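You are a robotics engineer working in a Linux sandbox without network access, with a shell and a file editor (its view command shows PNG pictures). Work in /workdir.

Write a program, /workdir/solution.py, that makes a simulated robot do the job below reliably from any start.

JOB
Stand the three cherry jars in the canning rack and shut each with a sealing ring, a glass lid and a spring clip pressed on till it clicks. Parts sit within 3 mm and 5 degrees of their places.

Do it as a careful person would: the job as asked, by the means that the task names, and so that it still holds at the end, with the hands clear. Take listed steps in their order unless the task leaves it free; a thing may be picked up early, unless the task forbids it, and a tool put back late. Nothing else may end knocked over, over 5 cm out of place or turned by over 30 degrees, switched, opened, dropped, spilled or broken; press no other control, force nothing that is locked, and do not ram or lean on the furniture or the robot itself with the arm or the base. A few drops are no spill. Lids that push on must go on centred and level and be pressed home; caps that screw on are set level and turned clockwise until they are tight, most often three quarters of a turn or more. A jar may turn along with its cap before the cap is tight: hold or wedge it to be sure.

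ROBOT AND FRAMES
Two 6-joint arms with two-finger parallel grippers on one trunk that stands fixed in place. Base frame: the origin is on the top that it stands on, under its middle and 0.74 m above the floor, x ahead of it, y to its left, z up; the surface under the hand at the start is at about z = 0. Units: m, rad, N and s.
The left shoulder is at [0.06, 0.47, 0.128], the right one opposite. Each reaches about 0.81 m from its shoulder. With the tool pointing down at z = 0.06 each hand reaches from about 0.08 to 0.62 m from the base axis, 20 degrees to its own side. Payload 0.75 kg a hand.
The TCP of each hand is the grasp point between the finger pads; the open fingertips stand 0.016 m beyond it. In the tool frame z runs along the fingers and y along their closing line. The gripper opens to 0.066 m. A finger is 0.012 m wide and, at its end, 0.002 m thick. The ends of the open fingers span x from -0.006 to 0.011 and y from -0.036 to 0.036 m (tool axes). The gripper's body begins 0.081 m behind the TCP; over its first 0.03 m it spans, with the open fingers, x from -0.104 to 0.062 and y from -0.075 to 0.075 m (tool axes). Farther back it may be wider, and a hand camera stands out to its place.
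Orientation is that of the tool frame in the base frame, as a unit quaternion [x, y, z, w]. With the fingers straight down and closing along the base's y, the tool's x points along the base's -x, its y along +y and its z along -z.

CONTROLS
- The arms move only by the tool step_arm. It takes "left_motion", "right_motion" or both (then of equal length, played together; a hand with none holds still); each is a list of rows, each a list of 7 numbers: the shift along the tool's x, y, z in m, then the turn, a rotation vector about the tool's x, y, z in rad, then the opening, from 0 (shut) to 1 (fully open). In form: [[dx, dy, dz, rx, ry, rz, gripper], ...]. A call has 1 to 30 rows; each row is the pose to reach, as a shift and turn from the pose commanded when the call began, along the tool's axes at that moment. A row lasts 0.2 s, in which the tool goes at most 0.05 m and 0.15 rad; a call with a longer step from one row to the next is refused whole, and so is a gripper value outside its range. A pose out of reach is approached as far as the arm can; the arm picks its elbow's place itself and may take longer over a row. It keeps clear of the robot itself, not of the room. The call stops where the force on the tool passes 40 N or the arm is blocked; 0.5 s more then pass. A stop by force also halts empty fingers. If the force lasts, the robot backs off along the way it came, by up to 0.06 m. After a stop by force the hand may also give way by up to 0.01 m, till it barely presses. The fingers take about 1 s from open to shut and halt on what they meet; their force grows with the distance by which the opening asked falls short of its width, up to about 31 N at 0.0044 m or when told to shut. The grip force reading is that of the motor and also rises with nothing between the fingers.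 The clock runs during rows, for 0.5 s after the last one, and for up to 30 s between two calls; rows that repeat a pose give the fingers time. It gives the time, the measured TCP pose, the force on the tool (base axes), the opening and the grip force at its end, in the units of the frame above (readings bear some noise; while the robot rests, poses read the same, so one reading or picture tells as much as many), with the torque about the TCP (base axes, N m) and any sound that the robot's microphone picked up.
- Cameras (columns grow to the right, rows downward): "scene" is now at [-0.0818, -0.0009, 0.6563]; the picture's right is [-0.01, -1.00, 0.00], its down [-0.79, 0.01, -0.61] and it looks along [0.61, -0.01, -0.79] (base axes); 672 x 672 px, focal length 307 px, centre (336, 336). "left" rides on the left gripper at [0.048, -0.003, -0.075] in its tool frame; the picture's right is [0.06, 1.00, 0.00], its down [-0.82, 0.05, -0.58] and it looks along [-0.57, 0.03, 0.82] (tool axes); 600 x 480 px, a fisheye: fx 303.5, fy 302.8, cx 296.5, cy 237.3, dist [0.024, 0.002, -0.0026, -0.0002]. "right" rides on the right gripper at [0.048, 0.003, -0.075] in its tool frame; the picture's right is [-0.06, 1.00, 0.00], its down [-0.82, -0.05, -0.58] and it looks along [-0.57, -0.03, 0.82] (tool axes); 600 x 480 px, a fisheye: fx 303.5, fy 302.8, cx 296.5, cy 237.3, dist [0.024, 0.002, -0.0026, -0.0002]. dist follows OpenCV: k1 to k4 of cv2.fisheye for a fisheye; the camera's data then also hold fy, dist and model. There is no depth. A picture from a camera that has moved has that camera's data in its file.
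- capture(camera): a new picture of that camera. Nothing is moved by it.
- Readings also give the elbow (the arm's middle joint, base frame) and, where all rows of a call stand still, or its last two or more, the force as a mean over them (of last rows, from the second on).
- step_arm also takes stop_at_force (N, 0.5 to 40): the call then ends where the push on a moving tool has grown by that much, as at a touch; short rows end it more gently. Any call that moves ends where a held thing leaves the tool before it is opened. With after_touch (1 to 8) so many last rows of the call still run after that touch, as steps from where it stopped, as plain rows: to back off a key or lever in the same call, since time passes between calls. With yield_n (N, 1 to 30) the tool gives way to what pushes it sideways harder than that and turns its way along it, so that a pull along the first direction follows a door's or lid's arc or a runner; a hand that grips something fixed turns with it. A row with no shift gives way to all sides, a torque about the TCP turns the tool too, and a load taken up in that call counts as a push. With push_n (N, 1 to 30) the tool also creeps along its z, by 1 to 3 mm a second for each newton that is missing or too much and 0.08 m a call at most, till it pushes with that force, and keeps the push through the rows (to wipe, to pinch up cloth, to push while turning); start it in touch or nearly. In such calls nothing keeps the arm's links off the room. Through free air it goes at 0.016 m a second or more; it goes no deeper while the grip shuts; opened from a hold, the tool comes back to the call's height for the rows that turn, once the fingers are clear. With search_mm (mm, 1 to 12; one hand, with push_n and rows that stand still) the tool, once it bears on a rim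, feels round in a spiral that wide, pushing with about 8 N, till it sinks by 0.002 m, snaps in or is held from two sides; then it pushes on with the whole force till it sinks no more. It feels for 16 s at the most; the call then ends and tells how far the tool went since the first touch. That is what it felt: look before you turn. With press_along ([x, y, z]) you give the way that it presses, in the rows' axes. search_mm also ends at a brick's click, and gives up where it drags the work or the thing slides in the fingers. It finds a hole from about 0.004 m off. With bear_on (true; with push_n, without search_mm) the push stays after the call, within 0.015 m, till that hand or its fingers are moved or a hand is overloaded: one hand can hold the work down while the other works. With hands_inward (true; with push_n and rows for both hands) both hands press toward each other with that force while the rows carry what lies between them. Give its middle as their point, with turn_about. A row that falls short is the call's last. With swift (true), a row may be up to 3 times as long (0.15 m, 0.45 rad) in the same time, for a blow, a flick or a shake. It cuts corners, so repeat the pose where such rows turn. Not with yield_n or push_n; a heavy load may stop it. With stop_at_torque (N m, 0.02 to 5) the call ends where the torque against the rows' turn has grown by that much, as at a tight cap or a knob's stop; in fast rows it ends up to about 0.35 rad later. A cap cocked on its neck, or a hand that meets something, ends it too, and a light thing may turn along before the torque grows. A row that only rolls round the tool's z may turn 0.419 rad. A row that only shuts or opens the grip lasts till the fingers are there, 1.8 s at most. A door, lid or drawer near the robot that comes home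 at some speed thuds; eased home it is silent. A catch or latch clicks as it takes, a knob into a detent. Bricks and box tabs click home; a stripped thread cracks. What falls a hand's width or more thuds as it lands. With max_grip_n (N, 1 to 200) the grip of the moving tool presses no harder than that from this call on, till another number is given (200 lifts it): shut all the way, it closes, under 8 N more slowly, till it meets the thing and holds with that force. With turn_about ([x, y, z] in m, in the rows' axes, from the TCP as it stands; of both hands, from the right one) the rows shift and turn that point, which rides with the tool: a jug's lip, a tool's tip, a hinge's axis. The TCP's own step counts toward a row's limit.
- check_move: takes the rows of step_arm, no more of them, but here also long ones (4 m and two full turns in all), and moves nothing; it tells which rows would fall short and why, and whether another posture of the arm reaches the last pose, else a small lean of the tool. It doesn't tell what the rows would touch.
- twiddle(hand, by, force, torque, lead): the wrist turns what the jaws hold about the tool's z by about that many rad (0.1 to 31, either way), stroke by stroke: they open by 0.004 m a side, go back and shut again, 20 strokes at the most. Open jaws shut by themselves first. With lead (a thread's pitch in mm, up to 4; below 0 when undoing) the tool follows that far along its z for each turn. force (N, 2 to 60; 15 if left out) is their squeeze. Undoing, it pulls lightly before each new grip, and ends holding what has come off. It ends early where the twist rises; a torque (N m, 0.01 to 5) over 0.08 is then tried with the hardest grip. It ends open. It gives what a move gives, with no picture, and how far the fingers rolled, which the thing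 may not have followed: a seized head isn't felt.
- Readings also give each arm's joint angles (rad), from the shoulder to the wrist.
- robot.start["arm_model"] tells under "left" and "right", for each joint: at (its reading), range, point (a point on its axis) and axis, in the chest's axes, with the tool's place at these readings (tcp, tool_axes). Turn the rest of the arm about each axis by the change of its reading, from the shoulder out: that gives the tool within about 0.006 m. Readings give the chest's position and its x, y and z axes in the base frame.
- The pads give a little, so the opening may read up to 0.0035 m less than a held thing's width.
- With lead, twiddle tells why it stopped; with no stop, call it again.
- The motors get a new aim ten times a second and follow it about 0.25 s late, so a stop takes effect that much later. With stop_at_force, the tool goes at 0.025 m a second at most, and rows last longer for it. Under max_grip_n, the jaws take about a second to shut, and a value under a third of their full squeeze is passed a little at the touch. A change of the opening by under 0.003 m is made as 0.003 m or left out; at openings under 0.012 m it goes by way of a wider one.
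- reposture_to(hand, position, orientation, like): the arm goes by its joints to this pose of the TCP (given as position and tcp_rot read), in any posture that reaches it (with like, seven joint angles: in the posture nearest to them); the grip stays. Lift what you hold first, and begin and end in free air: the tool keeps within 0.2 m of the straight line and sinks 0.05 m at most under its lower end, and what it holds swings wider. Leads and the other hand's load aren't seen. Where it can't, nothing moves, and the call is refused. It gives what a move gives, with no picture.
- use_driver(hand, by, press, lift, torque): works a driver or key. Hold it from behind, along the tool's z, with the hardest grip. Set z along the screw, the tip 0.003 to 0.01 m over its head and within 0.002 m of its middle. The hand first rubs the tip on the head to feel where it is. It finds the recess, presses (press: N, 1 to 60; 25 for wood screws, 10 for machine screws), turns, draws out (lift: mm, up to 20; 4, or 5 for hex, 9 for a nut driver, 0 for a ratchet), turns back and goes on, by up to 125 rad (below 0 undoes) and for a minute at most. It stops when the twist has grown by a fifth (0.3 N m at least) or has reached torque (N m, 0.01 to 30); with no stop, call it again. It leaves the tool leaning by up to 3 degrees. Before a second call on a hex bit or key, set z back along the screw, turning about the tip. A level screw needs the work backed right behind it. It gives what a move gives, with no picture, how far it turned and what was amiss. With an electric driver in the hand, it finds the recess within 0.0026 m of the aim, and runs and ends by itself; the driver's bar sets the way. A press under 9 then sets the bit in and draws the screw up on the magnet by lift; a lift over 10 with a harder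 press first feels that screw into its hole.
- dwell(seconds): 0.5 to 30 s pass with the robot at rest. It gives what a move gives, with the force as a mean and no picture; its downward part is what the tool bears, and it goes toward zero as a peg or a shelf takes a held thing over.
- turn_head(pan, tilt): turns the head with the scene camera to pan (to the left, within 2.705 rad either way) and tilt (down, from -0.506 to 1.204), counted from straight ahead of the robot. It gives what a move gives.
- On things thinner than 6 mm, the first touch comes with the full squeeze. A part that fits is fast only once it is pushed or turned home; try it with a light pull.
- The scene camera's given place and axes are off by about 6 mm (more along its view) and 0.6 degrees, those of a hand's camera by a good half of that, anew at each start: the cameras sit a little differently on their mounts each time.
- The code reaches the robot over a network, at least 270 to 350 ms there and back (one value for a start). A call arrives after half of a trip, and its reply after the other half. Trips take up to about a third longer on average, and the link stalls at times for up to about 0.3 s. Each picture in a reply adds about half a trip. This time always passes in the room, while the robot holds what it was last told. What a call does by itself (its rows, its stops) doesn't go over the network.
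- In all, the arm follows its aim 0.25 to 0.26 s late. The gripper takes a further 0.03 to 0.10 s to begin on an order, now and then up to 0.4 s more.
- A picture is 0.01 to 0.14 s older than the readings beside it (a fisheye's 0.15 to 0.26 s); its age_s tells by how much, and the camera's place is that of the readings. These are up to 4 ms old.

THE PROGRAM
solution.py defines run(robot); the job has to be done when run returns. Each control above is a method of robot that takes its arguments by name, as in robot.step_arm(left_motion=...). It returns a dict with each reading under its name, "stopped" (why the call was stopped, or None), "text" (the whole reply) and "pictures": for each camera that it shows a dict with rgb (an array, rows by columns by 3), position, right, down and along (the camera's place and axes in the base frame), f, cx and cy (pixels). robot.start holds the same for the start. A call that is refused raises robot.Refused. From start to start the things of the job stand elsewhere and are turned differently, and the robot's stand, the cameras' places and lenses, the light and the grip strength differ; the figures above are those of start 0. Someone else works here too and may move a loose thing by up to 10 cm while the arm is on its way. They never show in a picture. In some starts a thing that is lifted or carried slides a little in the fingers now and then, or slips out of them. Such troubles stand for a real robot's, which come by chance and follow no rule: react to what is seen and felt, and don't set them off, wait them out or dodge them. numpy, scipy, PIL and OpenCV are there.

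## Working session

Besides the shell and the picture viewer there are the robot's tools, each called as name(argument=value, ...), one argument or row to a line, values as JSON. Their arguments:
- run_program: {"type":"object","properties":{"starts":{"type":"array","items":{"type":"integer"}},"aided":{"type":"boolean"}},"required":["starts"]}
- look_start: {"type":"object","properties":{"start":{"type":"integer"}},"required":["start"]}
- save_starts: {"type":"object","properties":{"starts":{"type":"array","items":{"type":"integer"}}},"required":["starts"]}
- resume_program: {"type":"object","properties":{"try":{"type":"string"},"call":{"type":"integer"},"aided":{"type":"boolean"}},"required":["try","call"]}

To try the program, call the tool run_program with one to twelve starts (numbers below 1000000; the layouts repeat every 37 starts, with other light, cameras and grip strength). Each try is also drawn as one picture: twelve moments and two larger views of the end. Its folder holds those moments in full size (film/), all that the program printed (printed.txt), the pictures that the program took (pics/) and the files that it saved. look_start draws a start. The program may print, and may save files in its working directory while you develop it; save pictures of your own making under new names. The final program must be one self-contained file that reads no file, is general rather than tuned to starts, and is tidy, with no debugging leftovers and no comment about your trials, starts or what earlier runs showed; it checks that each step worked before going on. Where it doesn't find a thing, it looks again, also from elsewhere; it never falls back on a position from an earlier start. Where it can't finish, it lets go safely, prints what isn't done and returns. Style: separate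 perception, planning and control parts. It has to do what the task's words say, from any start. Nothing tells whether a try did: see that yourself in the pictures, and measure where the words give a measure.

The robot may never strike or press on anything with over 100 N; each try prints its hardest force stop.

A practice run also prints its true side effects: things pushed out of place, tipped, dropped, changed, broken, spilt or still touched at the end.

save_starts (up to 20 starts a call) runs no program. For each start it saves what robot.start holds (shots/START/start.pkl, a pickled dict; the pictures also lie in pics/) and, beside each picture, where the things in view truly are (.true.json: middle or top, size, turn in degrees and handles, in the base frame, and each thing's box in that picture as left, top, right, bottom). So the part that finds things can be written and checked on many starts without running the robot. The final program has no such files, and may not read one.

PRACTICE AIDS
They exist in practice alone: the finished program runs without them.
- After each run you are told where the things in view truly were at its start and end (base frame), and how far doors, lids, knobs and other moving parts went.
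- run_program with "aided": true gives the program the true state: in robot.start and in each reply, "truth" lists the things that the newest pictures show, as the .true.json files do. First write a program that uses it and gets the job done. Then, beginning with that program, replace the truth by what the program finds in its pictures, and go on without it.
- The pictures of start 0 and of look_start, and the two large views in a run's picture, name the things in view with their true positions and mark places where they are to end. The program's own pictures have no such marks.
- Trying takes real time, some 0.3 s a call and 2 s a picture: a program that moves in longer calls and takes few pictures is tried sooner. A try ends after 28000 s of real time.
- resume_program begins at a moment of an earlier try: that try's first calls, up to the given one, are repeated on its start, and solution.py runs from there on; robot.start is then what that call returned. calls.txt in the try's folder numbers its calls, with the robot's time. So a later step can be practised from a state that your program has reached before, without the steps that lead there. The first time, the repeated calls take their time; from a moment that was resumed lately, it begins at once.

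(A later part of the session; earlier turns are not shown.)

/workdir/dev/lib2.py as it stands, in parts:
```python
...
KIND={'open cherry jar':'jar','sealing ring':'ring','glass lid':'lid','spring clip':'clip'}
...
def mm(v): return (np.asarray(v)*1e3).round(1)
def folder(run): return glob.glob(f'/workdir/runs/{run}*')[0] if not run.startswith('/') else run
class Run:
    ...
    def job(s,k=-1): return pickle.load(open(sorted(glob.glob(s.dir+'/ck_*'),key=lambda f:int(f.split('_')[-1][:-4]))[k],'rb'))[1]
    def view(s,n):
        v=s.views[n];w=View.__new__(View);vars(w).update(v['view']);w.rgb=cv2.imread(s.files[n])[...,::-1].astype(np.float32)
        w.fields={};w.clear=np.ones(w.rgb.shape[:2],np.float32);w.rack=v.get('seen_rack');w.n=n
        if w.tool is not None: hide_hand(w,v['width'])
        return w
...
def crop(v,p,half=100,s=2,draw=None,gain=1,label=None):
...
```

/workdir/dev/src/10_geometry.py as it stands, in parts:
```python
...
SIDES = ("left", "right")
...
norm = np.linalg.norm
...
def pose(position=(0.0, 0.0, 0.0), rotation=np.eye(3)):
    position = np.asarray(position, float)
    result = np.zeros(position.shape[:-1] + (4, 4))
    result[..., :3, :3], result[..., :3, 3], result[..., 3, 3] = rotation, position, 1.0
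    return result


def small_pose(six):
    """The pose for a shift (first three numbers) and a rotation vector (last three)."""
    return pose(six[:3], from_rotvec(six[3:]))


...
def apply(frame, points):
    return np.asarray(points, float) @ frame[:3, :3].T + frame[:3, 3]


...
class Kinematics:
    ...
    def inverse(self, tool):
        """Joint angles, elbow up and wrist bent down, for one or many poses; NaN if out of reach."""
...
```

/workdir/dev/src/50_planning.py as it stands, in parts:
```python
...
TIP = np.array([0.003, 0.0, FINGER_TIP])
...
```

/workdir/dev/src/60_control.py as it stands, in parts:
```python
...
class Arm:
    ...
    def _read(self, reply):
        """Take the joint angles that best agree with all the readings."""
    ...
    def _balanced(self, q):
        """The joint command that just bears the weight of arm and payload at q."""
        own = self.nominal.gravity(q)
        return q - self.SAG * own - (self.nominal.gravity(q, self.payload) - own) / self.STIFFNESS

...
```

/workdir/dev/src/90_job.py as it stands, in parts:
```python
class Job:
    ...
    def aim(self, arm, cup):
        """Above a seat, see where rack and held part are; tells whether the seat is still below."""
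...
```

```bash
cd /workdir/dev && sed -n '/jar cup 2/,$p' ../runs/032_start46/trace.txt | head -14 | cut -c1-150; cat mont.py; cat > t.py <<'E'
from lib2 import *
ims=[]
for r,n in (('032_start46',157),('032_start48',163),('032_start48',166)):
    R=Run(r);v=R.view(n);ld=list(R.views[n]['loads'].values())[0];ims.append(crop(v,apply(ld[1],.04*Z),100 if n==166 else 200,2 if n==166 else 1,gain=1.3))
R=Run('032_start41');k=0
for n,w in R.views.items():
    if n>209 and k<3:
        for t in w['truth']:
            if KIND.get(t['name'])=='jar' and t['tilt']>45:
                v=R.view(n);d=norm(v.eye-t['centre'])
                if d<.33: print(n,t,d);ims.append(crop(v,t['centre'],66,3,gain=1.3)[:400,:400]);k+=1
ims=[cv2.resize(i,(400,400)) for i in ims]
cv2.imwrite('../v/a.png',np.vstack([np.hstack(ims[:3]),np.hstack(ims[3:6])]))
E
python3 t.py
```

```text
 124  296s ===== jar cup 2
 130  305s inspect jar r 2 0.60 at [292.  88.  42.] tilt 0 err [-1.2 -0.3  0.5] T(tilt 0 z [ 0. 85.])
 130  305s move right any final cost 0.09 lean 22/22
 134  313s TROUBLE it has moved ['pick', 'confirm']
 141  326s inspect jar r 2 0.58 at [292.  88.  42.] tilt 0 err [-1.3 -0.2  0.5] T(tilt 0 z [ 0. 85.])
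 141  326s move right any final cost 0.14 lean 22/22
 147  337s    trim [ 0.5  0.8 -0.4]
 148  340s    lower [0.2 0.3 0.3]
 149  342s    shut w 54.1
 150  344s picked w 54.1 hold [-0.4  0.   0.1]
 154  359s    rack r after_look none
 154  359s FIND RACK
 157  365s    rack l after_look [318.9 -80.5  -0.3] yaw 28.3
 157  365s    held 0.55 shift [-2.6  0.1  0.8] rot [-0.3 -0.1 -0.2] at [378. -83.  87.] tilt 0 err [-2.5 -0.8 -0.1] T(tilt 4 z [ 42. 131.])
import sys,cv2,numpy as np
def mont(ims,cols,out,s=1.0):
    ims=[cv2.imread(i) if isinstance(i,str) else i for i in ims]
    h=max(i.shape[0] for i in ims); w=max(i.shape[1] for i in ims)
    rows=(len(ims)+cols-1)//cols
    M=np.zeros((rows*h,cols*w,3),np.uint8)
    for k,i in enumerate(ims):
        if i.ndim==2: i=np.dstack([i]*3)
        M[k//cols*h:k//cols*h+i.shape[0],k%cols*w:k%cols*w+i.shape[1]]=i
    if s!=1: M=cv2.resize(M,None,fx=s,fy=s,interpolation=cv2.INTER_AREA if s<1 else cv2.INTER_CUBIC)
    cv2.imwrite(out,M)
if __name__=='__main__':
    mont(sys.argv[4:],int(sys.argv[2]),sys.argv[1],float(sys.argv[3]))
213 {'name': 'open cherry jar', 'centre': [0.053, 0.275, 0.028], 'size': [0.056, 0.056, 0.085], 'yaw': -147.0, 'tilt': 89, 'foot_top_z': [-0.005, 0.06]} 0.2305562888153436
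216 {'name': 'open cherry jar', 'centre': [0.053, 0.275, 0.028], 'size': [0.056, 0.056, 0.085], 'yaw': -147.0, 'tilt': 89, 'foot_top_z': [-0.005, 0.06]} 0.26434673991852425
219 {'name': 'open cherry jar', 'centre': [0.053, 0.275, 0.028], 'size': [0.056, 0.056, 0.085], 'yaw': -147.0, 'tilt': 89, 'foot_top_z': [-0.005, 0.06]} 0.21167463129666028
```

View /workdir/v/a.png

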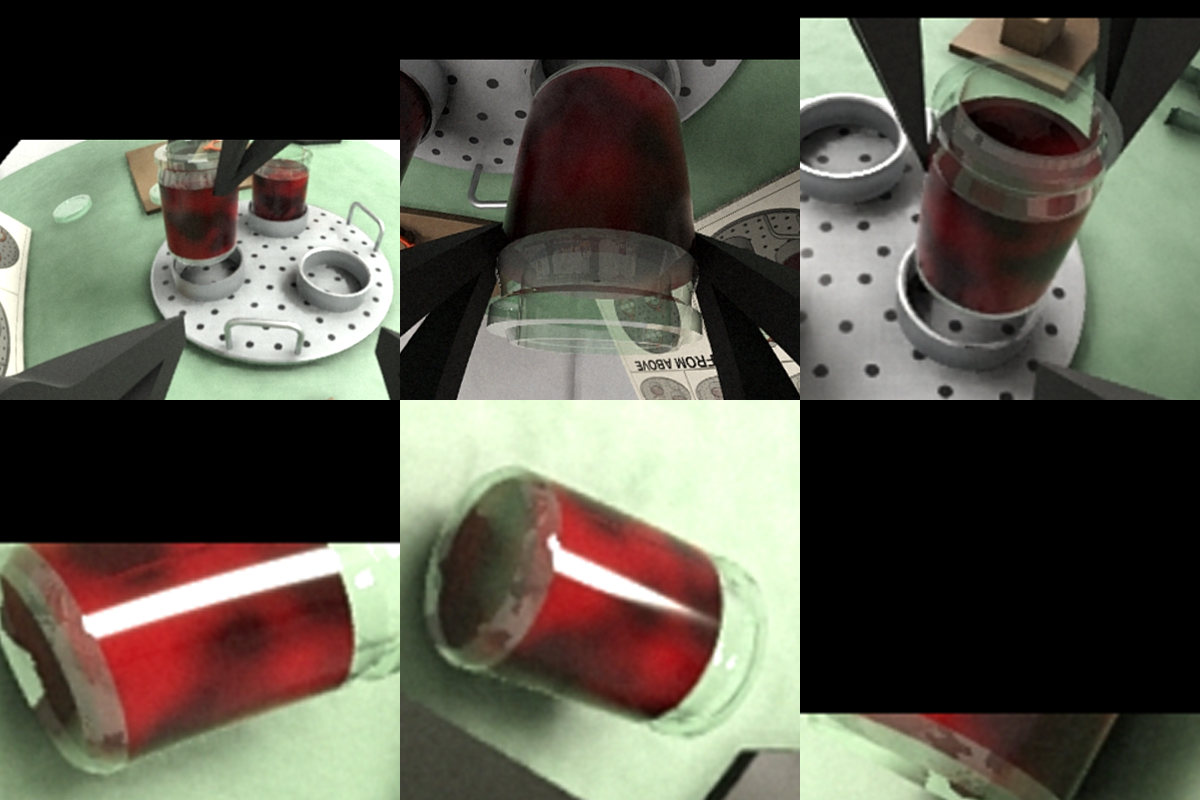

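```bash
cd /workdir && sed -n '/===== ring/,/===== lid/p' runs/032_start5/trace.txt | grep -v "rack . after\|jar under" | cut -c1-135 | head -90
```

```text
 195  421s ===== ring cup 2
 202  438s inspect ring r 2 0.80 at [ 282. -303.   22.] tilt 0 err [ 0.1 -0.3  0.1] T(tilt 0 z [20. 23.])
 202  438s move right any final cost 0.21 lean 0/0
 209  451s    trim [-0.3  1.  -3.1]
 210  453s    lower [-2.3  0.7 -2.2]
 211  455s    shut w 9.6
 212  457s picked w 9.2 hold [-2.3  0.  -2.2]
 215  463s    held 0.78 shift [ 1.  -0.2 -1.6] rot [-0.4 -2.9 -1. ] at [447. -81. 116.] tilt 3 err [-0.1  1.7 -0.2] T(tilt 1 z [113. 11
 226  484s    trim [-2.   1.8 -5.2]
 226  484s    lower [-2.   1.8 -0.7]
 234  497s    trim [-3.   2.4  2.7]
 244  514s NOT SEATED ring 0.76 off [0.4 0.9 1.6] at [452. -83.  95.] tilt 3 err [-0.7  0.7  0.2] T(tilt 3 z [92. 99.])
 250  524s inspect ring r 2 0.78 at [452. -82.  95.] tilt 3 err [-0.7  0.9  0.2] T(tilt 3 z [92. 99.])
 250  524s move right any final cost 0.27 lean 9/12
 263  547s    trim [-0.3  1.2 -7.9]
 264  549s    lower [-2.   1.6  0.3]
 265  551s    shut w 8.8
 266  553s picked w 9.2 hold [-1.9  0.   0.2]
 269  556s    held 0.78 shift [ 2.1  0.2 -3.6] rot [-0.7  1.6 -0.5] at [447. -78. 121.] tilt 2 err [-0.6  1.2  0.2] T(tilt 4 z [117. 12
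 279  574s    trim [-2.6  3.  -6.7]
 279  574s    lower [-2.6  3.  -2.2]
 287  587s    trim [-2.6  2.1 -0.5]
 297  604s NOT SEATED ring 0.76 off [-1.   2.9  1.6] at [450. -82.  95.] tilt 4 err [ 0.1  0.8 -0. ] T(tilt 4 z [ 91. 100.])
 303  615s inspect ring r 2 0.79 at [450. -82.  95.] tilt 4 err [0.  0.7 0.4] T(tilt 4 z [ 91. 100.])
 303  615s move right any final cost 0.28 lean 10/12
 318  642s    trim [-2.6  2.2 -5.4]
 319  644s    lower [-1.8  1.3  0.8]
 320  647s    shut w 0.0
 321  649s TROUBLE the fingers did not close on it as they should ['fit_part', 'pick']
 328  661s inspect ring r 2 0.79 at [450. -86.  95.] tilt 7 err [-0.5  0.9  0.3] T(tilt 6 z [ 90. 100.])
 328  661s move right any final cost 0.40 lean 23/22
 342  686s    trim [-1.1  2.6  5.6]
 343  689s    lower [-1.5  1.1 -0.9]
 344  691s    shut w 9.2
 345  693s picked w 9.2 hold [-2.   0.   0.1]
 348  701s    held 0.17 shift [ 0.5  0.4 -2.1] rot [ 0.8 -0.5  0.5] at [444. -70. 116.] tilt 1 err [-1.9 -1.9 -8.5] T(tilt 26 z [109. 1
 359  721s    trim [-2.5  0.9 -2.1]
 360  723s    lower [-3.5  2.1 -1.2]
 368  736s    trim [-1.1  1.5  3.8]
 378  754s NOT SEATED ring 0.75 off [-1.9  1.7  1.5] at [449. -76.  96.] tilt 4 err [-0.2  0.8  0.5] T(tilt 4 z [92. 99.])
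 384  763s inspect ring r 2 0.80 at [449. -76.  96.] tilt 4 err [0.  0.6 0.5] T(tilt 4 z [92. 99.])
 384  763s move right any final cost 0.33 lean 24/22
 399  792s    trim [ -3.3   1.3 -10.1]
 400  794s    lower [-2.6  1.7 -1.1]
 401  796s    shut w 9.2
 402  798s picked w 9.2 hold [ 1.1  0.  -1. ]
 405  801s    held 0.62 shift [-0.1  0.1 -0.1] rot [-1.6 -1.2 -0.2] at [445. -71. 116.] tilt 2 err [-0.1 -0.  -1. ] T(tilt 5 z [112. 12
 414  818s    trim [-2.5  3.8 -7.9]
 414  818s    lower [-2.5  3.8 -3.4]
 422  831s    trim [-4.4  3.8  3.9]
 432  848s NOT SEATED ring 0.00 off [-0.6  5.5  3.8] at [445. -72.  96.] tilt 17 err [ 41.6 -28.4  72.4] T(tilt 156 z [ 6. 43.])
 441  864s inspect ring r None 0.80 at [445. -72.  96.] tilt 17 err [ 41.7 -28.   72.4] T(tilt 156 z [ 6. 43.])
 441  864s SEARCH ring [446.4 -76.8  96. ]
 456  893s inspect ring r 2 0.74 at [404. -44.  24.] tilt 24 err [-0.3  0.4  0.1] T(tilt 156 z [ 6. 43.])
 456  893s TROUBLE it was not where it had been seen ['fit_part', 'prepare']
 462  905s inspect ring r 2 0.80 at [ 282. -487.   22.] tilt 1 err [0.6 0.1 0.2] T(tilt 0 z [20. 23.])
 462  905s move right any final cost 0.33 lean 1/0
 472  921s    trim [ 0.9  0.7 -2. ]
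 473  923s    lower [-0.6  1.  -2.3]
 474  925s    shut w 9.2
 475  928s picked w 9.2 hold [-0.5  0.  -2.3]
 478  934s    held 0.76 shift [-0.2  0.1 -1.6] rot [-0.4 -3.4  0.8] at [444. -81. 115.] tilt 3 err [-0.   1.4  0.4] T(tilt 2 z [112. 11
 488  952s    trim [-1.6  1.3 -5.5]
 488  952s    lower [-1.6  1.3 -1. ]
 496  965s    trim [-2.1  1.5  0.1]
 506  981s NOT SEATED ring 0.78 off [-1.7  2.4  1.5] at [449. -85.  95.] tilt 4 err [0.1 0.2 0.1] T(tilt 3 z [92. 98.])
 512  991s inspect ring r 2 0.77 at [449. -85.  95.] tilt 4 err [0.3 0.2 0.4] T(tilt 3 z [92. 98.])
 512  991s move right any final cost 0.32 lean 13/12
 526 1015s    trim [-1.8 -0.3 -4.3]
 528 1018s    lower [-1.2  2.3  0.2]
 529 1021s    shut w 0.0
 530 1023s TROUBLE the fingers did not close on it as they should ['fit_part', 'pick']
 530 1023s ===== ring cup 0
 537 1037s inspect ring r 2 0.80 at [ 280. -397.   22.] tilt 1 err [ 0.7 -0.  -0.1] T(tilt 0 z [20. 23.])
 537 1037s move right any final cost 0.28 lean 11/12
 546 1054s    trim [-0.8  1.  -1. ]
 547 1056s    lower [-0.7  0.4 -1.3]
 548 1058s    shut w 9.2
 549 1060s picked w 9.2 hold [-0.9  0.  -1.2]
 552 1065s    held 0.73 shift [-0.5 -0.1 -0.6] rot [ 0.2 -2.   0.5] at [346. -53. 115.] tilt 2 err [-1.1  0.2  0.6] T(tilt 1 z [112. 11
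 559 1078s    trim [-0.9  0.2 -3.3]
 560 1080s    lower [-1.9  1.2 -0.5]
 568 1092s    trim [-1.1  0.4  2.2]
 575 1104s SEATED ring 0.76 off [-0.2  0.2  0.2] at [352. -55.  93.] tilt 0 err [-0.3  0.6 -0.6] T(tilt 0 z [92. 95.])
 575 1104s ===== ring cup 1
 581 1114s inspect ring r 2 0.54 at [446. -87.  94.] tilt 14 err [-1.9  3.7 -0.2] T(tilt 8 z [ 87. 102.])
 581 1114s move right any final cost 0.26 lean 23/12
 595 1139s    trim [-0.6  1.3  5.4]
 596 1141s    lower [-2.8  2.9 -0.6]
 597 1143s    shut w 0.0
```

```bash
cd /workdir/dev && cat > t.py <<'E'
from lib2 import *
R=Run('032_start5');cell=R.job().cell;arm=cell.arms['right'];arm.heard=[]
print(mm(arm.model.errors[:6]))
arm._read(R.log[212][3]);aim=None
# rebuild aim from the last reposture
for n in sorted(R.log):
    _,k,kw,rep=R.log[n]
    if k=='reposture_to' and kw['hand']=='right': aim=pose(kw['position'],Rotation.from_quat(kw['orientation']).as_matrix())
    if k=='step_arm' and 'right_motion' in kw: aim=aim@small_pose(np.array(kw['right_motion'][-1][:6]))
    else: continue
    if n in range(202,235) or n in (20,40,60,100):
        arm._read(rep);qa=arm.nominal.inverse(aim)
        print(n,len(kw['right_motion']),arm.q.round(2).tolist(),'tip',mm(apply(arm.tool,TIP)),'cmd-bal',mm(qa-arm._balanced(arm.q)),rep['right_wrist_force'])
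E
python3 t.py
```

```text
[ 14.3   6.3   0.9 -40.    1.6 -15.7]
40 16 [1.45, 0.36, 1.52, -0.77, 1.15, 2.87] tip [250.    9.  137.4] cmd-bal [ 1.6  8.2 -5.1 -6.7  3.9  1.1] [-1.2, -9.9, -1.2]
202 12 [1.15, 0.59, 1.08, -0.23, 1.2, -2.31] tip [335.1  41.8 114.5] cmd-bal [ 0.9 13.3 -8.3 -0.5  0.2  1.3] [-5.5, -10.8, -1.2]
203 2 [1.15, 0.59, 1.07, -0.23, 1.2, -2.31] tip [335.6  42.1 115. ] cmd-bal [ 0.   0.   0.6  1.9  1.2 -0.2] [2.4, 5.5, 2.2]
205 6 [1.16, 0.6, 1.12, -0.25, 1.14, -2.3] tip [337.7  41.   96.9] cmd-bal [-0.4 10.6  3.9  1.5 -0.   3.8] [1.0, 3.4, 3.5]
206 4 [1.16, 0.6, 1.12, -0.24, 1.14, -2.3] tip [336.   41.4  95.6] cmd-bal [-0.1  0.1 -2.6  3.1  6.2  1.3] [0.5, 0.9, -1.5]
207 3 [1.16, 0.6, 1.12, -0.24, 1.14, -2.3] tip [335.5  41.4  95.7] cmd-bal [-0.   0.3 -2.1  0.5  4.8  0.7] [-1.1, -0.5, -0.9]
208 7 [1.15, 0.58, 1.06, -0.23, 1.21, -2.32] tip [334.9  40.9 118.7] cmd-bal [  0.7 -15.9  -9.    0.7   3.4  -3.5] [1.7, 3.2, -4.8]
209 2 [1.15, 0.58, 1.06, -0.23, 1.21, -2.32] tip [335.5  41.2 119.2] cmd-bal [ 0.1  0.2  0.6  2.2  1.5 -0.3] [2.6, 4.0, 1.9]
211 10 [0.77, 0.49, 1.21, 0.7, 1.13, -2.19] tip [373.9  16.1 155.5] cmd-bal [-2.7 12.5  3.6  3.  -1.3  3.7] [0.7, 0.4, 2.8]
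212 2 [0.77, 0.49, 1.21, 0.7, 1.13, -2.19] tip [373.6  16.  155.3] cmd-bal [-0.6 -0.1  0.1  1.7 -0.9 -3. ] [3.6, 3.4, 0.8]
214 14 [0.8, 0.42, 1.48, 0.12, 1.66, -0.8] tip [ 304.1 -187.2   83.6] cmd-bal [ 3.9 15.8 -1.   0.1  5.   4.5] [0.5, 0.3, 1.8]
215 2 [0.8, 0.42, 1.48, 0.12, 1.66, -0.79] tip [ 303.5 -187.7   83.3] cmd-bal [-0.  -0.2 -1.9 -0.2 -1.6 -0.5] [1.7, 2.7, -0.8]
217 9 [1.31, 0.54, 1.53, -0.5, 1.72, -0.65] tip [ 253.3 -154.    67.1] cmd-bal [ 1.4 11.2  8.3 -2.9 -5.5  2.9] [0.3, 0.9, 3.2]
218 2 [1.31, 0.54, 1.53, -0.51, 1.72, -0.65] tip [ 253.7 -154.4   67.2] cmd-bal [ 0.  -1.3  0.3  2.4 -2.4 -0.5] [0.4, 0.2, -2.2]
220 3 [1.31, 0.54, 1.53, -0.51, 1.72, -0.65] tip [ 253.6 -154.4   67.6] cmd-bal [ 0.5 -0.3  0.7  1.3 -2.9 -0.4] [-0.5, 0.5, -1.1]
221 18 [0.66, 0.37, 1.7, 0.29, 1.4, 0.6] tip [ 306.6 -203.7   43.3] cmd-bal [-2.9  7.3  9.7  4.9 -7.   5.4] [0.4, 1.2, 2.8]
222 2 [0.66, 0.37, 1.7, 0.29, 1.4, 0.6] tip [ 305.9 -203.5   43.2] cmd-bal [ 0.3 -1.   0.1 -3.7 -2.4 -1.5] [1.8, 2.2, -0.1]
224 6 [0.66, 0.38, 1.73, 0.3, 1.35, 0.58] tip [ 305.3 -203.2   29.5] cmd-bal [-0.2 12.4  3.6  1.6 -0.8 -0.5] [0.9, 0.0, 3.7]
225 4 [0.66, 0.38, 1.73, 0.29, 1.34, 0.58] tip [ 306.7 -203.9   28.8] cmd-bal [ 0.4  0.5 -1.3 -3.8 -0.9  1.8] [3.1, 2.3, 0.0]
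226 5 [0.66, 0.4, 1.74, 0.29, 1.32, 0.57] tip [ 305.6 -204.2   19.1] cmd-bal [-0.8 11.8  5.9  2.6 -5.9 -2.8] [-0.2, 0.4, 2.5]
227 3 [0.65, 0.4, 1.74, 0.3, 1.32, 0.57] tip [ 305.3 -204.    17.6] cmd-bal [ 0.7  8.9  3.7 -2.4 -2.4 -2.6] [-4.1, -3.8, 2.5]
228 7 [0.65, 0.36, 1.72, 0.29, 1.39, 0.59] tip [ 305.2 -203.8   42.3] cmd-bal [ -0.  -14.2  -5.2  -3.2   2.3   0.1] [0.0, 0.4, -5.4]
229 23 [0.72, 0.58, 1.08, 0.33, 1.19, 2.35] tip [449.4 -37.8 116. ] cmd-bal [-1.1 12.2 -4.7 -0.2  2.1  3.5] [-5.0, -4.0, 0.2]
230 2 [0.72, 0.58, 1.08, 0.33, 1.19, 2.35] tip [449.7 -37.6 116. ] cmd-bal [ 0.4 -0.3  0.  -0.9  1.4 -0.4] [0.1, 0.2, 0.1]
232 6 [0.7, 0.59, 1.15, 0.36, 1.13, 2.31] tip [450.8 -42.5  97.4] cmd-bal [ 0.8 13.8  3.4 -0.2 -3.4  3.2] [0.8, 0.5, 4.0]
233 5 [0.7, 0.59, 1.16, 0.36, 1.11, 2.31] tip [449.9 -42.1  92.8] cmd-bal [ 0.1 -0.5  4.6  3.1 -5.8 -3.8] [6.5, 4.9, 2.0]
234 4 [0.7, 0.59, 1.16, 0.36, 1.11, 2.31] tip [450.1 -41.9  92.5] cmd-bal [-0.2  0.3 -2.1 -3.3  3.  -1.1] [-3.9, -3.7, -2.0]
```

```bash
cd /workdir/dev && sed -i "s#return glob.glob(f'/workdir/runs/{run}\*')\[0\]#return sorted(glob.glob(f'/workdir/runs/{run}*'))[0]#" lib2.py && sed -i 's/range(202,235) or n in (20,40,60,100)/range(215,236)/' t.py && python3 t.py
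```

```text
[  1.   -7.5   7.1   7.4 -33.3   4.1]
216 7 [0.72, 0.62, 1.04, 0.04, 1.48, 2.29] tip [ 449.  -111.1   92.4] cmd-bal [-7.  10.7  0.3 -5.1  0.1  4.8] [1.8, 1.7, 2.9]
217 7 [0.72, 0.62, 1.05, 0.03, 1.48, 2.29] tip [ 449.5 -113.6   91.8] cmd-bal [-6.8 10.9 -8.9 -1.8  2.1  2.8] [-6.5, -6.4, -2.1]
218 7 [0.72, 0.62, 1.03, 0.04, 1.48, 2.29] tip [ 450.6 -110.3   98.3] cmd-bal [-6.9 13.4 -0.7 -3.4  0.2  2.8] [2.3, 0.8, 2.8]
219 4 [0.72, 0.62, 1.04, 0.03, 1.49, 2.29] tip [ 449.8 -111.8   96.2] cmd-bal [ -3.4  -0.1  -6.2 -11.4   6.7   6.9] [-2.2, -1.7, -2.1]
220 4 [0.72, 0.62, 1.04, 0.01, 1.48, 2.29] tip [ 452.1 -113.3   95.2] cmd-bal [-1.8  0.3 -3.3 -9.6  8.7  3.9] [7.0, 5.8, 0.8]
221 4 [0.73, 0.62, 1.04, 0.0, 1.48, 2.29] tip [ 451.8 -113.8   94.7] cmd-bal [-3.7  0.  -1.5 -5.1  4.4  1.9] [2.4, 2.4, -0.8]
222 4 [0.73, 0.62, 1.05, -0.0, 1.48, 2.29] tip [ 451.  -113.4   94.8] cmd-bal [-3.6  0.6 -0.8 -8.5  0.7  3.6] [1.0, -0.4, 0.0]
223 4 [0.74, 0.62, 1.05, -0.01, 1.47, 2.29] tip [ 451.2 -113.7   93.5] cmd-bal [-4.3 -0.1 -4.1 -6.1  2.   4.2] [-0.3, -1.3, -1.0]
224 4 [0.74, 0.62, 1.06, -0.03, 1.46, 2.29] tip [ 452.3 -113.5   91.9] cmd-bal [-3.5  0.7 -6.7 -5.2  7.9  3.4] [0.8, 1.5, -1.0]
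225 4 [0.74, 0.62, 1.06, -0.03, 1.46, 2.29] tip [ 452.1 -111.9   91.8] cmd-bal [ -3.7   0.4  -1.3 -11.6   6.7   3.5] [7.3, 6.7, 2.2]
226 4 [0.75, 0.62, 1.06, -0.04, 1.46, 2.28] tip [ 452.6 -112.3   91.9] cmd-bal [ -2.8   0.6  -0.8 -12.8   6.    5.2] [6.2, 6.1, 1.6]
227 4 [0.75, 0.62, 1.06, -0.05, 1.45, 2.28] tip [ 452.4 -111.5   92.2] cmd-bal [-4.8  0.6 -0.3 -7.2  4.5  3.5] [6.1, 5.3, 1.1]
228 4 [0.76, 0.62, 1.06, -0.06, 1.45, 2.28] tip [ 452.5 -111.9   92.3] cmd-bal [-4.4  0.2 -0.5 -9.5  3.9  4.8] [1.8, 2.6, -1.4]
229 4 [0.76, 0.62, 1.06, -0.08, 1.45, 2.29] tip [ 452.7 -112.1   92.5] cmd-bal [-6.4  0.3 -0.4 -5.5  2.8  0.3] [1.1, 1.6, 0.6]
230 4 [0.77, 0.62, 1.06, -0.09, 1.45, 2.29] tip [ 452.9 -111.5   92.7] cmd-bal [ -4.7   0.8  -1.4 -11.6   5.6   2.4] [1.1, 1.2, -0.4]
231 4 [0.77, 0.61, 1.06, -0.1, 1.45, 2.29] tip [ 453.4 -111.9   93.1] cmd-bal [-5.1  0.7 -0.7 -9.4  5.2  3.3] [3.2, 2.4, 0.7]
232 4 [0.78, 0.61, 1.06, -0.12, 1.44, 2.29] tip [ 454.3 -111.1   93.1] cmd-bal [-6.1  0.4 -1.8 -8.  11.3  4.2] [7.3, 6.3, 2.8]
233 4 [0.78, 0.61, 1.07, -0.13, 1.44, 2.29] tip [ 453.4 -111.5   93.3] cmd-bal [-6.2  3.2 -6.1 -9.9 12.5 -3.1] [5.7, 5.6, 1.7]
234 4 [0.79, 0.61, 1.07, -0.15, 1.44, 2.3] tip [ 453.4 -111.7   93.7] cmd-bal [-7.4  1.  -2.1 -6.7  9.   1.2] [6.8, 8.0, 3.4]
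235 3 [0.79, 0.61, 1.07, -0.15, 1.44, 2.3] tip [ 453.4 -111.8   93.7] cmd-bal [-7.3  1.1 -2.3 -6.7  8.9  1.3] [1.6, 2.0, -0.2]
```

```bash
cd /workdir/dev && cat > rests.py <<'E'
from lib2 import *
def rests(R,side):
    arm=R.job().cell.arms[side];arm.heard=[];arm.payload=0;aim=None;out=[]
    for n in sorted(R.log):
        _,k,kw,rep=R.log[n]
        if k=='reposture_to' and kw['hand']==side: aim=pose(kw['position'],Rotation.from_quat(kw['orientation']).as_matrix())
        if k=='step_arm' and side+'_motion' in kw: aim=aim@small_pose(np.array(kw[side+'_motion'][-1][:6]))
        else: continue
        if n+1 in R.views and not R.views[n+1]['loads']:
            arm._read(rep);out.append((n,arm.q,arm.nominal.inverse(aim)-arm._balanced(arm.q),rep['chest position'],rep['chest axes']))
    return out
if __name__=='__main__':
  for d in sorted(sum((glob.glob('/workdir/runs/%s*'%a) for a in sys.argv[1:]),[])):
    if not glob.glob(d+'/ck_*'): continue
    R=Run(d);print(d[14:],end=' ')
    for side in SIDES:
        o=rests(R,side);print(side[0],' '.join(str(mm(np.mean([x[2] for x in o[i:i+len(o)//3+1]],0)).round().astype(int)) for i in range(0,len(o),len(o)//3+1)),end=' ')
    print()
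E
python3 rests.py 031 032; cat > t.py <<'E'
from rests import *
R=Run('032_start5')
for x in rests(R,'right')[:24]: print(x[0],x[1].round(2).tolist(),mm(x[2]))
print(R.log[2])
E
python3 t.py
```

```text
031_start0 l [ 0 -1  0  0  0 -1] [ 0  0  0  0 -1 -1] [ 0  0  0 -1 -1  0] r [0 0 0 0 0 0] [-2  0  0  0  0 -2] [ 0  0  0 -1  0  0] 
031_start10 l [ 0  0 -1  2  1 -2] [ 0  0  0  0  0 -1] [ 0  0  1 -1 -1  1] r [0 0 0 1 0 0] [ 0  0  0  0  1 -1] [0 0 0 0 1 1] 
031_start15 l [ 0  0  0  1  1 -1] [ 0  0  1  0 -1  0] [ 0  0  1 -1  0 -1] r [0 0 0 1 0 0] [ 0  0  0 -1 -1  1] [ 0  0 -2  0  1  1] 
032_start38 l [0 0 0 0 0 0] [0 0 0 0 0 0] [ 0  0  0  2  0 -2] r [0 0 0 0 0 0] [0 0 0 0 0 0] [ 0  0  0  1 -1 -1] 
032_start39 l [0 0 0 0 0 0] [ 0  0  0 -1  0  0] [ 0 -1  0  0  0  0] r [ 0  0  0  0  0 -1] [ 0  0 -1  0  0 -1] [ 0  0  2 -1 -3  1] 
032_start40 l [0 0 0 0 0 0] [0 0 0 0 0 0] [ 0  0 -1  0  1  0] r [0 0 0 0 0 0] [-1  0  1  0 -1 -1] [-1  0  2  1 -1 -2] 
032_start41 l [0 0 0 0 0 0] [ 0  0 -1  0  0 -1] [ 0  0 -1  0  1 -1] r [0 0 0 0 0 0] [0 0 0 0 1 0] [-1  0 -1  1  2  0] 
032_start43 l [ 0 -1  0  1 -1  0] [ 0  0  0  0  0 -1] [ 0  0  0  0  0 -1] r [ 0  0 -1  0  0  0] [ 0  0 -1  0  2  0] [ 0  0 -3  0  4  0] 
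032_start44 l [0 0 0 0 0 0] [ 0  0 -1  0  2  0] [0 0 0 0 0 0] r [ 0  0 -1  0  0  0] [ 0  0 -1  0  1  1] [0 0 0 0 0 1] 
032_start45 l [0 0 0 0 0 0] [ 0  0  1  0  0 -1] [ 0  0  0  0  0 -1] r [0 0 0 0 0 0] [ 0  0 -1  0  0  1] [ 0  0 -1  0  0  0] 
032_start46 l [0 0 0 0 0 1] [ 0 -1  0  0 -1  0] [ 0  1 -1 -1  1 -1] r [0 0 0 0 0 0] [0 0 0 1 0 0] [ 0  0  0  2  0 -2] 
032_start48 l [ 0  0 -5  0  2  1] [-1  0 -1  2  0 -3] [ 0  0 -1  2  0  0] r [ 1 -1  1 -1  0  3] [-1  0 -1  0  1  0] [ 0  0 -1  0  0  0] 
032_start49 l [0 0 0 0 0 0] [0 0 0 0 0 1] [0 0 0 0 0 0] r [ 0  0  0  0 -1  0] [ 0  0  0  0 -1 -1] [ 0  0  0  0 -2  0] 
032_start5 l [0 0 0 0 0 0] [0 0 0 0 0 0] [0 0 0 1 0 0] r [-1  0  0 -1  0  1] [-3  0 -1 -2  1  2] [-2  0  0 -2  0  2] 
032_start50 l [ 0 -1  0  0  0  0] [ 0  0  0  0  0 -1] [ 0  0  1  0 -2 -1] r [ 0  0 -1  1  0 -2] [ 0  0 -2  0  1  0] [ 0  0 -1  0  1  1] 
31 [0.57, 0.67, 0.98, 0.42, 1.63, -2.06] [-0.3 -3.1  4.9  0.1 -2.2 -0.4]
34 [1.27, 0.66, 1.07, -0.64, 1.67, -0.27] [-0.1  0.  -0.2  1.6 -0.8 -2.3]
37 [0.92, -0.11, 2.17, -0.19, 0.5, 0.82] [-0.2  0.6 -1.  -6.5  0.6  2.2]
40 [0.28, 0.3, 1.76, 0.9, 1.24, 0.9] [ 1.9 -0.1 -0.2 -4.1 -0.1 -0.7]
43 [0.1, -0.26, 2.41, 1.18, 1.03, 0.33] [ 1.7  1.1 -3.1 -2.2  1.4  0.5]
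46 [0.55, -0.32, 2.23, 0.45, 0.66, -1.77] [-0.3  0.2  1.6  1.7  1.6 -4. ]
49 [1.18, 0.03, 2.0, -0.74, 0.8, -1.31] [-0.  -0.1  0.4  1.8  0.3  0.3]
52 [0.42, -0.68, 2.25, -0.32, 1.74, -1.17] [ 4.1  1.8 -0.7 -0.   0.   2.9]
55 [0.14, -0.09, 1.77, -0.32, 1.39, -1.64] [ 2.  -2.  -2.1  0.   3.3  2.7]
58 [0.58, -0.02, 1.7, -0.21, 1.24, -2.25] [-0.1 -0.9  1.6 -0.7  0.4  2. ]
61 [1.42, 0.58, 1.26, -0.9, 1.48, -2.69] [-0.1 -0.5  1.   1.6 -2.4 -2.2]
64 [1.42, 0.2, 1.37, -0.15, 1.58, -1.72] [-0.3  0.9 -3.6 -1.5  1.9 -0.9]
67 [1.39, -0.4, 2.04, -0.27, 1.58, -1.76] [-1.2  0.4 -1.8  0.7 -0.5  0.3]
96 [1.23, 0.45, 1.32, 0.4, 1.01, 1.82] [-0.1 -0.7  1.1 -0.   0.2 -0.1]
99 [0.97, 0.68, 1.25, 1.09, 1.32, 1.98] [-0.1 -0.1  0.9 -0.2 -0.6 -1. ]
103 [1.4, 0.66, 1.03, -0.05, 1.11, 0.1] [ 0.1 -0.5  1.4  0.1 -4.1  1.3]
118 [0.79, 0.09, 1.87, -0.02, 0.81, 0.01] [ 0.2  0.5  0.4 -1.2  0.7  1.8]
121 [0.99, 0.25, 1.47, -0.37, 1.44, 1.57] [-0.1 -0.1 -0.1  0.4 -0.6 -0.5]
124 [1.06, 0.34, 1.48, 0.53, 1.49, 1.78] [ 0.  -0.2 -0.2 -2.1 -1.1 -2.2]
127 [1.46, 0.31, 1.36, -0.12, 1.48, 1.46] [-1.6  0.2  0.8  1.  -0.5 -0.6]
131 [1.39, 0.24, 1.66, 0.03, 1.06, -0.2] [ 0.4 -0.1  0.1 -3.4  2.1  2. ]
145 [0.78, 0.62, 1.01, -0.0, 1.38, -0.03] [ 0.2  0.7  1.8  0.8 -3.6  0.1]
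148 [0.59, 0.45, 1.21, 0.42, 1.32, -2.32] [ 0.   0.4 -3.5 -0.6  4.5  1. ]
198 [0.23, -0.04, 2.14, 0.41, 1.29, 0.0] [-0.5 -0.8 -0.8 -1.8  0.7  1.8]
(2, 'reposture_to', {'hand': 'right', 'position': [0.3091649141693322, -0.33146858634087184, 0.2555195281721686], 'orientation': [-0.0014348301090242358, 0.9999982754859531, 0.0005108893326073085, 0.0010626757585394662], 'like': [0.5075206205977975, -0.2435357443470892, 0.0, 1.7418553904009826, -0.0001369189638291224, 1.640918755715153, 0.504641203401509]}, {'stopped': None, 'clock': 1.9, 'left_position': [0.2879, -0.0071, 0.2182], 'left_tcp_rot': [0.002, 1.0, 0.006, -0.004], 'left_wrist_force': [-1.5, 2.8, 0.9], 'left_torque': [-0.09, -0.12, 0.05], 'left_gripper_width': 0.066, 'left_grasp_force': 0.1, 'left_joint angles': [1.124, 0.853, 0.0, 0.241, 0.002, 2.061, 1.119], 'left_elbow': [0.175, 0.2311, 0.2801], 'right_position': [0.309, -0.3315, 0.251], 'right_tcp_rot': [-0.001, 1.0, -0.003, -0.006], 'right_wrist_force': [0.7, 0.8, -0.5], 'right_torque': [0.02, -0.15, -0.03], 'right_gripper_width': 0.066, 'right_grasp_force': 0.1, 'right_joint angles': [0.506, -0.234, 0.0, 1.749, 0.002, 1.641, 0.504], 'right_elbow': [0.05, -0.476, 0.4341], 'chest position': [0.0002, -0.0, 0.1279], 'chest axes': [[1.0, 0.0, 0.0], [0.0, 1.0, 0.0], [0.0, 0.0, 1.0]], 'head pan, tilt': [-0.082, 1.063]})
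```

```bash
cd /workdir/dev && cat > t.py <<'E'
from rests import *
R=Run('032_start5')
o=rests(R,'right')
for x in o[24:60]: print(x[0],x[1].round(2).tolist(),mm(x[2]))
print([ (n,e[1]) for n,e in R.log.items() if e[1]=='reposture_to'])
print({k for e in R.log.values() for k in e[3]})
E
python3 t.py
```

```text
201 [0.65, 0.05, 1.95, -0.04, 1.42, 1.47] [-3.6 -0.1  0.   3.2  0.  -1.2]
205 [0.58, -0.0, 2.17, -0.0, 1.01, 0.56] [-1.3  1.5 -0.8 -1.5  0.   2.4]
237 [0.8, 0.6, 1.01, -0.14, 1.52, 2.28] [-4.2  0.4 -0.2 -2.9 -0.2  0.7]
240 [0.41, 0.48, 1.35, 0.82, 1.35, 2.06] [-4.4 -0.6 -0.8 -3.6 -0.7  4.9]
243 [0.72, 0.26, 1.49, 0.11, 0.99, 0.87] [-1.   3.8 -3.5 -5.4  2.8  3. ]
246 [0.67, 0.3, 1.42, 0.23, 1.09, 1.58] [-3.2 -0.1  0.1 -0.8  0.4  2.3]
249 [0.41, 0.48, 1.34, 0.81, 1.35, 2.06] [-1.2 -1.1 -0.  -3.5 -1.1  5.2]
253 [0.69, 0.57, 1.06, 0.13, 1.46, 2.15] [-5.5 -0.1 -0.2  1.9  0.1  0. ]
290 [0.75, 0.61, 1.0, -0.06, 1.49, 1.92] [-4.4  0.5 -0.1 -3.3 -0.3  2.4]
293 [0.41, 0.48, 1.36, 0.82, 1.34, 2.05] [-3.7 -0.4 -1.5 -3.1  0.1  3.3]
296 [0.54, 0.23, 1.65, 0.64, 0.88, -0.14] [-2.9  0.9 -2.7 -2.1  1.9  4.5]
299 [0.58, 0.28, 1.52, 0.46, 1.04, 1.66] [-4.   0.2 -0.1 -1.9 -0.1  1.7]
302 [0.32, 0.56, 1.4, 1.06, 1.42, 1.89] [-4.9  0.  -0.2 -2.  -0.1 -0.3]
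306 [0.68, 0.59, 1.03, 0.14, 1.46, 1.83] [-2.9  0.2  2.1 -3.9 -3.1  2.2]
324 [0.77, 0.43, 1.16, -0.0, 1.34, 1.51] [-1.8  0.6 -2.   0.4  0.8  1.7]
327 [0.41, 0.48, 1.35, 0.82, 1.34, 2.06] [-1.6 -1.1  0.1 -3.6 -1.6  3.9]
331 [0.88, 0.65, 0.97, -0.4, 1.53, 1.8] [-3.6 -1.5  3.2 -0.7 -3.7  4.9]
371 [0.83, 0.59, 1.08, -0.0, 1.19, -0.66] [-2.9  0.3 -4.1 -3.5  5.6  0.2]
374 [1.18, 0.51, 1.3, -0.82, 1.36, -2.09] [-3.1 -0.8 -1.7 -2.9  0.7  2.6]
377 [0.48, 0.46, 1.28, 0.7, 1.33, -2.5] [-3.2 -1.1 -0.  -1.4  0.7  3.3]
380 [0.75, 0.49, 1.06, 0.13, 1.42, -2.13] [-5.3  0.8 -2.7  2.1  1.9  1.5]
383 [1.07, 0.46, 1.24, -0.54, 1.33, -2.27] [-3.2  0.3 -2.2 -2.6  1.9  0.2]
387 [0.77, 0.55, 1.15, 0.2, 1.12, -0.72] [-3.8 -0.4  0.2 -0.1  2.9 -3.3]
425 [0.86, 0.61, 1.05, -0.02, 1.27, -0.96] [-3.7  0.8 -4.2 -2.5  5.1  2.1]
428 [1.2, 0.51, 1.3, -0.82, 1.37, -2.08] [-4.1 -0.2 -1.6 -1.3 -0.2  1.7]
431 [0.49, 0.46, 1.28, 0.7, 1.33, -2.5] [-2.3 -1.6 -0.1 -2.2 -0.7  5.5]
434 [0.76, 0.48, 1.06, 0.13, 1.42, -2.12] [-5.7 -1.3  1.6  1.4 -0.5 -1.1]
437 [1.08, 0.46, 1.23, -0.55, 1.34, -2.26] [-2.1  1.1 -5.5 -4.6  3.8  2.1]
440 [1.04, 0.24, 1.62, -0.64, 0.9, 0.1] [-1.7  0.4 -0.  -6.8 -0.2  9.4]
443 [0.79, 0.45, 1.03, -0.1, 1.39, -2.61] [-3.5  0.   0.2 -0.6 -0.8  1.4]
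446 [0.97, 0.39, 1.14, -0.15, 1.36, -2.43] [-4.3  0.2 -8.4 -1.5  3.6  1.5]
449 [0.96, 0.26, 1.33, -0.26, 1.39, -2.44] [-6.6  0.4 -0.9  0.9  0.7  1.6]
452 [0.88, 0.23, 1.61, 0.03, 0.91, -2.26] [-7.1  1.1 -3.9 -0.6  5.9  2.4]
455 [1.16, 0.68, 0.89, -0.43, 1.6, -2.57] [-4.  -0.6  0.6 -0.2  1.6  0.9]
458 [0.51, -0.07, 2.23, -0.43, 1.4, -1.2] [-1.6  0.7 -2.2  0.9  1.8  1.5]
461 [-0.2, -0.14, 2.17, 0.13, 1.36, -1.08] [-2.6 -0.1  0.9 -2.4 -0.8  1.2]
[(1, 'reposture_to'), (2, 'reposture_to'), (165, 'reposture_to')]
{'right_joint angles', 'left_position', 'right_position', 'left_joint angles', 'left_gripper_width', 'stopped', 'right_elbow', 'left_mean force', 'right_tcp_rot', 'left_grasp_force', 'right_mean force', 'stopped in row 9 (left hand)', 'clock', 'heard', "right joints allow a turn about the tool's z of", 'chest position', 'head pan, tilt', 'right_grasp_force', 'left_torque', 'left_tcp_rot', 'right_wrist_force', 'right_torque', 'chest axes', 'right_gripper_width', 'left_wrist_force', "left joints allow a turn about the tool's z of", 'left_elbow'}
```

```bash
cd /workdir && sed -n '/===== clip cup 0/,$p' runs/032_start38/trace.txt | grep -v "rack . after\|jar under" | cut -c1-135 | head -30; echo; sed -n '/===== clip cup 1/,$p' runs/032_start39/trace.txt | grep -v "rack . after\|jar under" | cut -c1-135 | awk '/SEATED clip/{f=1} f' | head -40
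```

```text
 600 1310s ===== clip cup 0
 606 1320s inspect clip l 2 0.54 at [497. 489.  10.] tilt 2 err [ 5.3 -0.2  2.6] T(tilt 90 z [ 0. 14.])
 606 1320s move left shift stage [ 94.1 141. ] cost 1.94 lean 30/32
 613 1342s    trim [ 0.5  0.3 -0.5]
 615 1346s    lower [4.5 0.5 6.3]
 615 1346s TROUBLE the fingers don't get down round it ['fit_part', 'pick']
 622 1360s inspect clip l 2 0.48 at [499. 490.   9.] tilt 3 err [5.9 0.1 1.7] T(tilt 90 z [ 0. 14.])
 622 1360s move left shift stage [134.1 179. ] cost 2.30 lean 32/32
 630 1383s    trim [ 0.8 -0.6 -1.7]
 632 1386s    lower [2.6 1.3 7.2]
 632 1386s TROUBLE the fingers don't get down round it ['fit_part', 'pick']
 639 1401s inspect clip l 2 0.54 at [499. 489.  10.] tilt 2 err [ 5.6 -0.7  2.7] T(tilt 90 z [ 0. 14.])
 639 1401s move left shift stage [ 94.1 141. ] cost 2.53 lean 30/32
 646 1422s    trim [-0.4  0.5 -1.6]
 648 1426s    lower [4.6 0.5 6. ]
 648 1426s TROUBLE the fingers don't get down round it ['fit_part', 'pick']
 655 1440s inspect clip l 2 0.46 at [501. 491.   9.] tilt 3 err [5.7 0.6 1.9] T(tilt 90 z [ 0. 14.])
 655 1440s move left shift stage [ 94.1 141. ] cost 3.06 lean 29/32
 661 1453s    trim [-0.9 -0.1 -1.4]
 663 1457s    lower [3.8 0.5 4.1]
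 663 1457s TROUBLE the fingers don't get down round it ['fit_part', 'pick']
 670 1472s inspect clip l 2 0.50 at [501. 492.   8.] tilt 2 err [5.9 0.4 1.5] T(tilt 90 z [ 0. 14.])
 670 1472s move left shift stage [ 94.1 141. ] cost 3.65 lean 30/32
 676 1484s    trim [ 0.2 -0.1 -0.6]
 679 1490s    lower [4.  0.5 5.6]
 679 1490s TROUBLE the fingers don't get down round it ['fit_part', 'pick']
 686 1505s inspect clip l 2 0.50 at [501. 493.   9.] tilt 2 err [6.2 0.5 1.8] T(tilt 90 z [ 0. 14.])
 686 1505s move left shift stage [134.1 179. ] cost 4.06 lean 30/32
 693 1527s    trim [-0.  -0.  -1.7]
 695 1531s    lower [ 4.6 -1.   3.1]

 478 1073s SEATED clip 0.49 off [ 1.2 -0.4  2.2] at [306.  42. 100.] tilt 2 err [ 0.2 -1.   0.5] T(tilt 0 z [ 80. 121.])
 480 1083s    shut w 0.0
 486 1096s    trim [-0.9  0.5 -2.8]
 488 1100s    lower [ 0.  -0.   1.7]
 489 1102s    press 14 tip [304.6  42.7 120.3] [3.0, -5.7, 15.4]
 490 1104s    press 20 tip [304.2  43.4 119.1] [0.5, -0.5, 18.6]
 491 1105s    press 25 tip [304.   43.4 119.2] [4.9, -10.8, 29.9]
 492 1107s    press 29 tip [303.9  43.7 119. ] [0.9, -2.4, 27.1]
 493 1108s !! step_arm None stopped in row 3 (left hand): the force on the tool passed its limit at 40 N (the readings are from after t
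 494 1110s TROUBLE the left arm was stopped: stopped in row 3 (left hand): the force on the tool passed its limit at 40 N (the readings
 495 1112s NO CLICK
 501 1124s inspect clip l 2 0.58 at [432. 464.  16.] tilt 1 err [-0.1  1.4  0.5] T(tilt 90 z [ 8. 22.])
 501 1124s move left shift stage [105.2 143. ] cost 1.63 lean 1/0
 507 1143s    trim [ 0.4  0.  -1.9]
 508 1145s    lower [ 1.  -0.4 -0.4]
 509 1147s    shut w 3.0
 510 1150s picked w 3.0 hold [-1.1  0.  -0.4]
 515 1166s    held 0.47 shift [ 1.5 -0.1 -2.2] rot [-0.3 -1.3 -1.6] at [101. 142.  49.] tilt 1 err [0.1 1.5 1.7] T(tilt 90 z [40. 54.])
 516 1169s    trim [ 0.6 -0.5 -0.1]
 518 1173s    lower [ 0.6 -1.2  2.9]
 526 1187s inspect clip l 2 0.56 at [100. 137.   8.] tilt 1 err [-0.   0.1  0.6] T(tilt 90 z [ 0. 14.])
 526 1187s move left seat final cost 0.62 lean 45/45
 531 1199s    trim [-0.6 -0.4  0.2]
 532 1202s    lower [-0.7 -0.3  0.7]
 533 1204s    shut w 21.9
 534 1207s picked w 21.9 hold [ 1.   0.  -0.1]
 541 1227s    held 0.47 shift [-0.1 -0.  -0.3] rot [1.1 1.6 1. ] at [308.  43. 137.] tilt 2 err [ 0.2 -0.2 -0.4] T(tilt 1 z [116. 158.]
 543 1234s    trim [ 0.2  0.2 -0.8]
 545 1238s    lower [ 0.  -1.3  2.4]
 546 1240s !! step_arm snap None
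 546 1240s    lower [-0.5 -5.1 12.2]
 553 1252s    held 0.48 shift [-0.7  0.   0.4] rot [-0.8 -2.7 -1. ] at [305.  44. 138.] tilt 3 err [ 0.4  0.  -0.7] T(tilt 5 z [116. 16
 556 1261s    trim [-0.5 -0.2 -0.8]
 558 1266s    lower [ 0.2 -1.1  1.8]
 559 1267s    lower [ 0.6 -3.7 10.9]
 566 1279s    held 0.50 shift [ 1.   0.4 -0.4] rot [ 0.7 -1.5  0.4] at [305.  43. 139.] tilt 2 err [ 0.  -0.3 -0.1] T(tilt 2 z [118. 16
 568 1286s    trim [-0.6 -0.1 -0.2]
 570 1290s    lower [-0.2 -1.6  2.6]
 571 1292s    lower [ 0.8 -3.9 12.5]
 572 1294s TROUBLE it does not go down on to its seat ['fit_part', 'seat']
```

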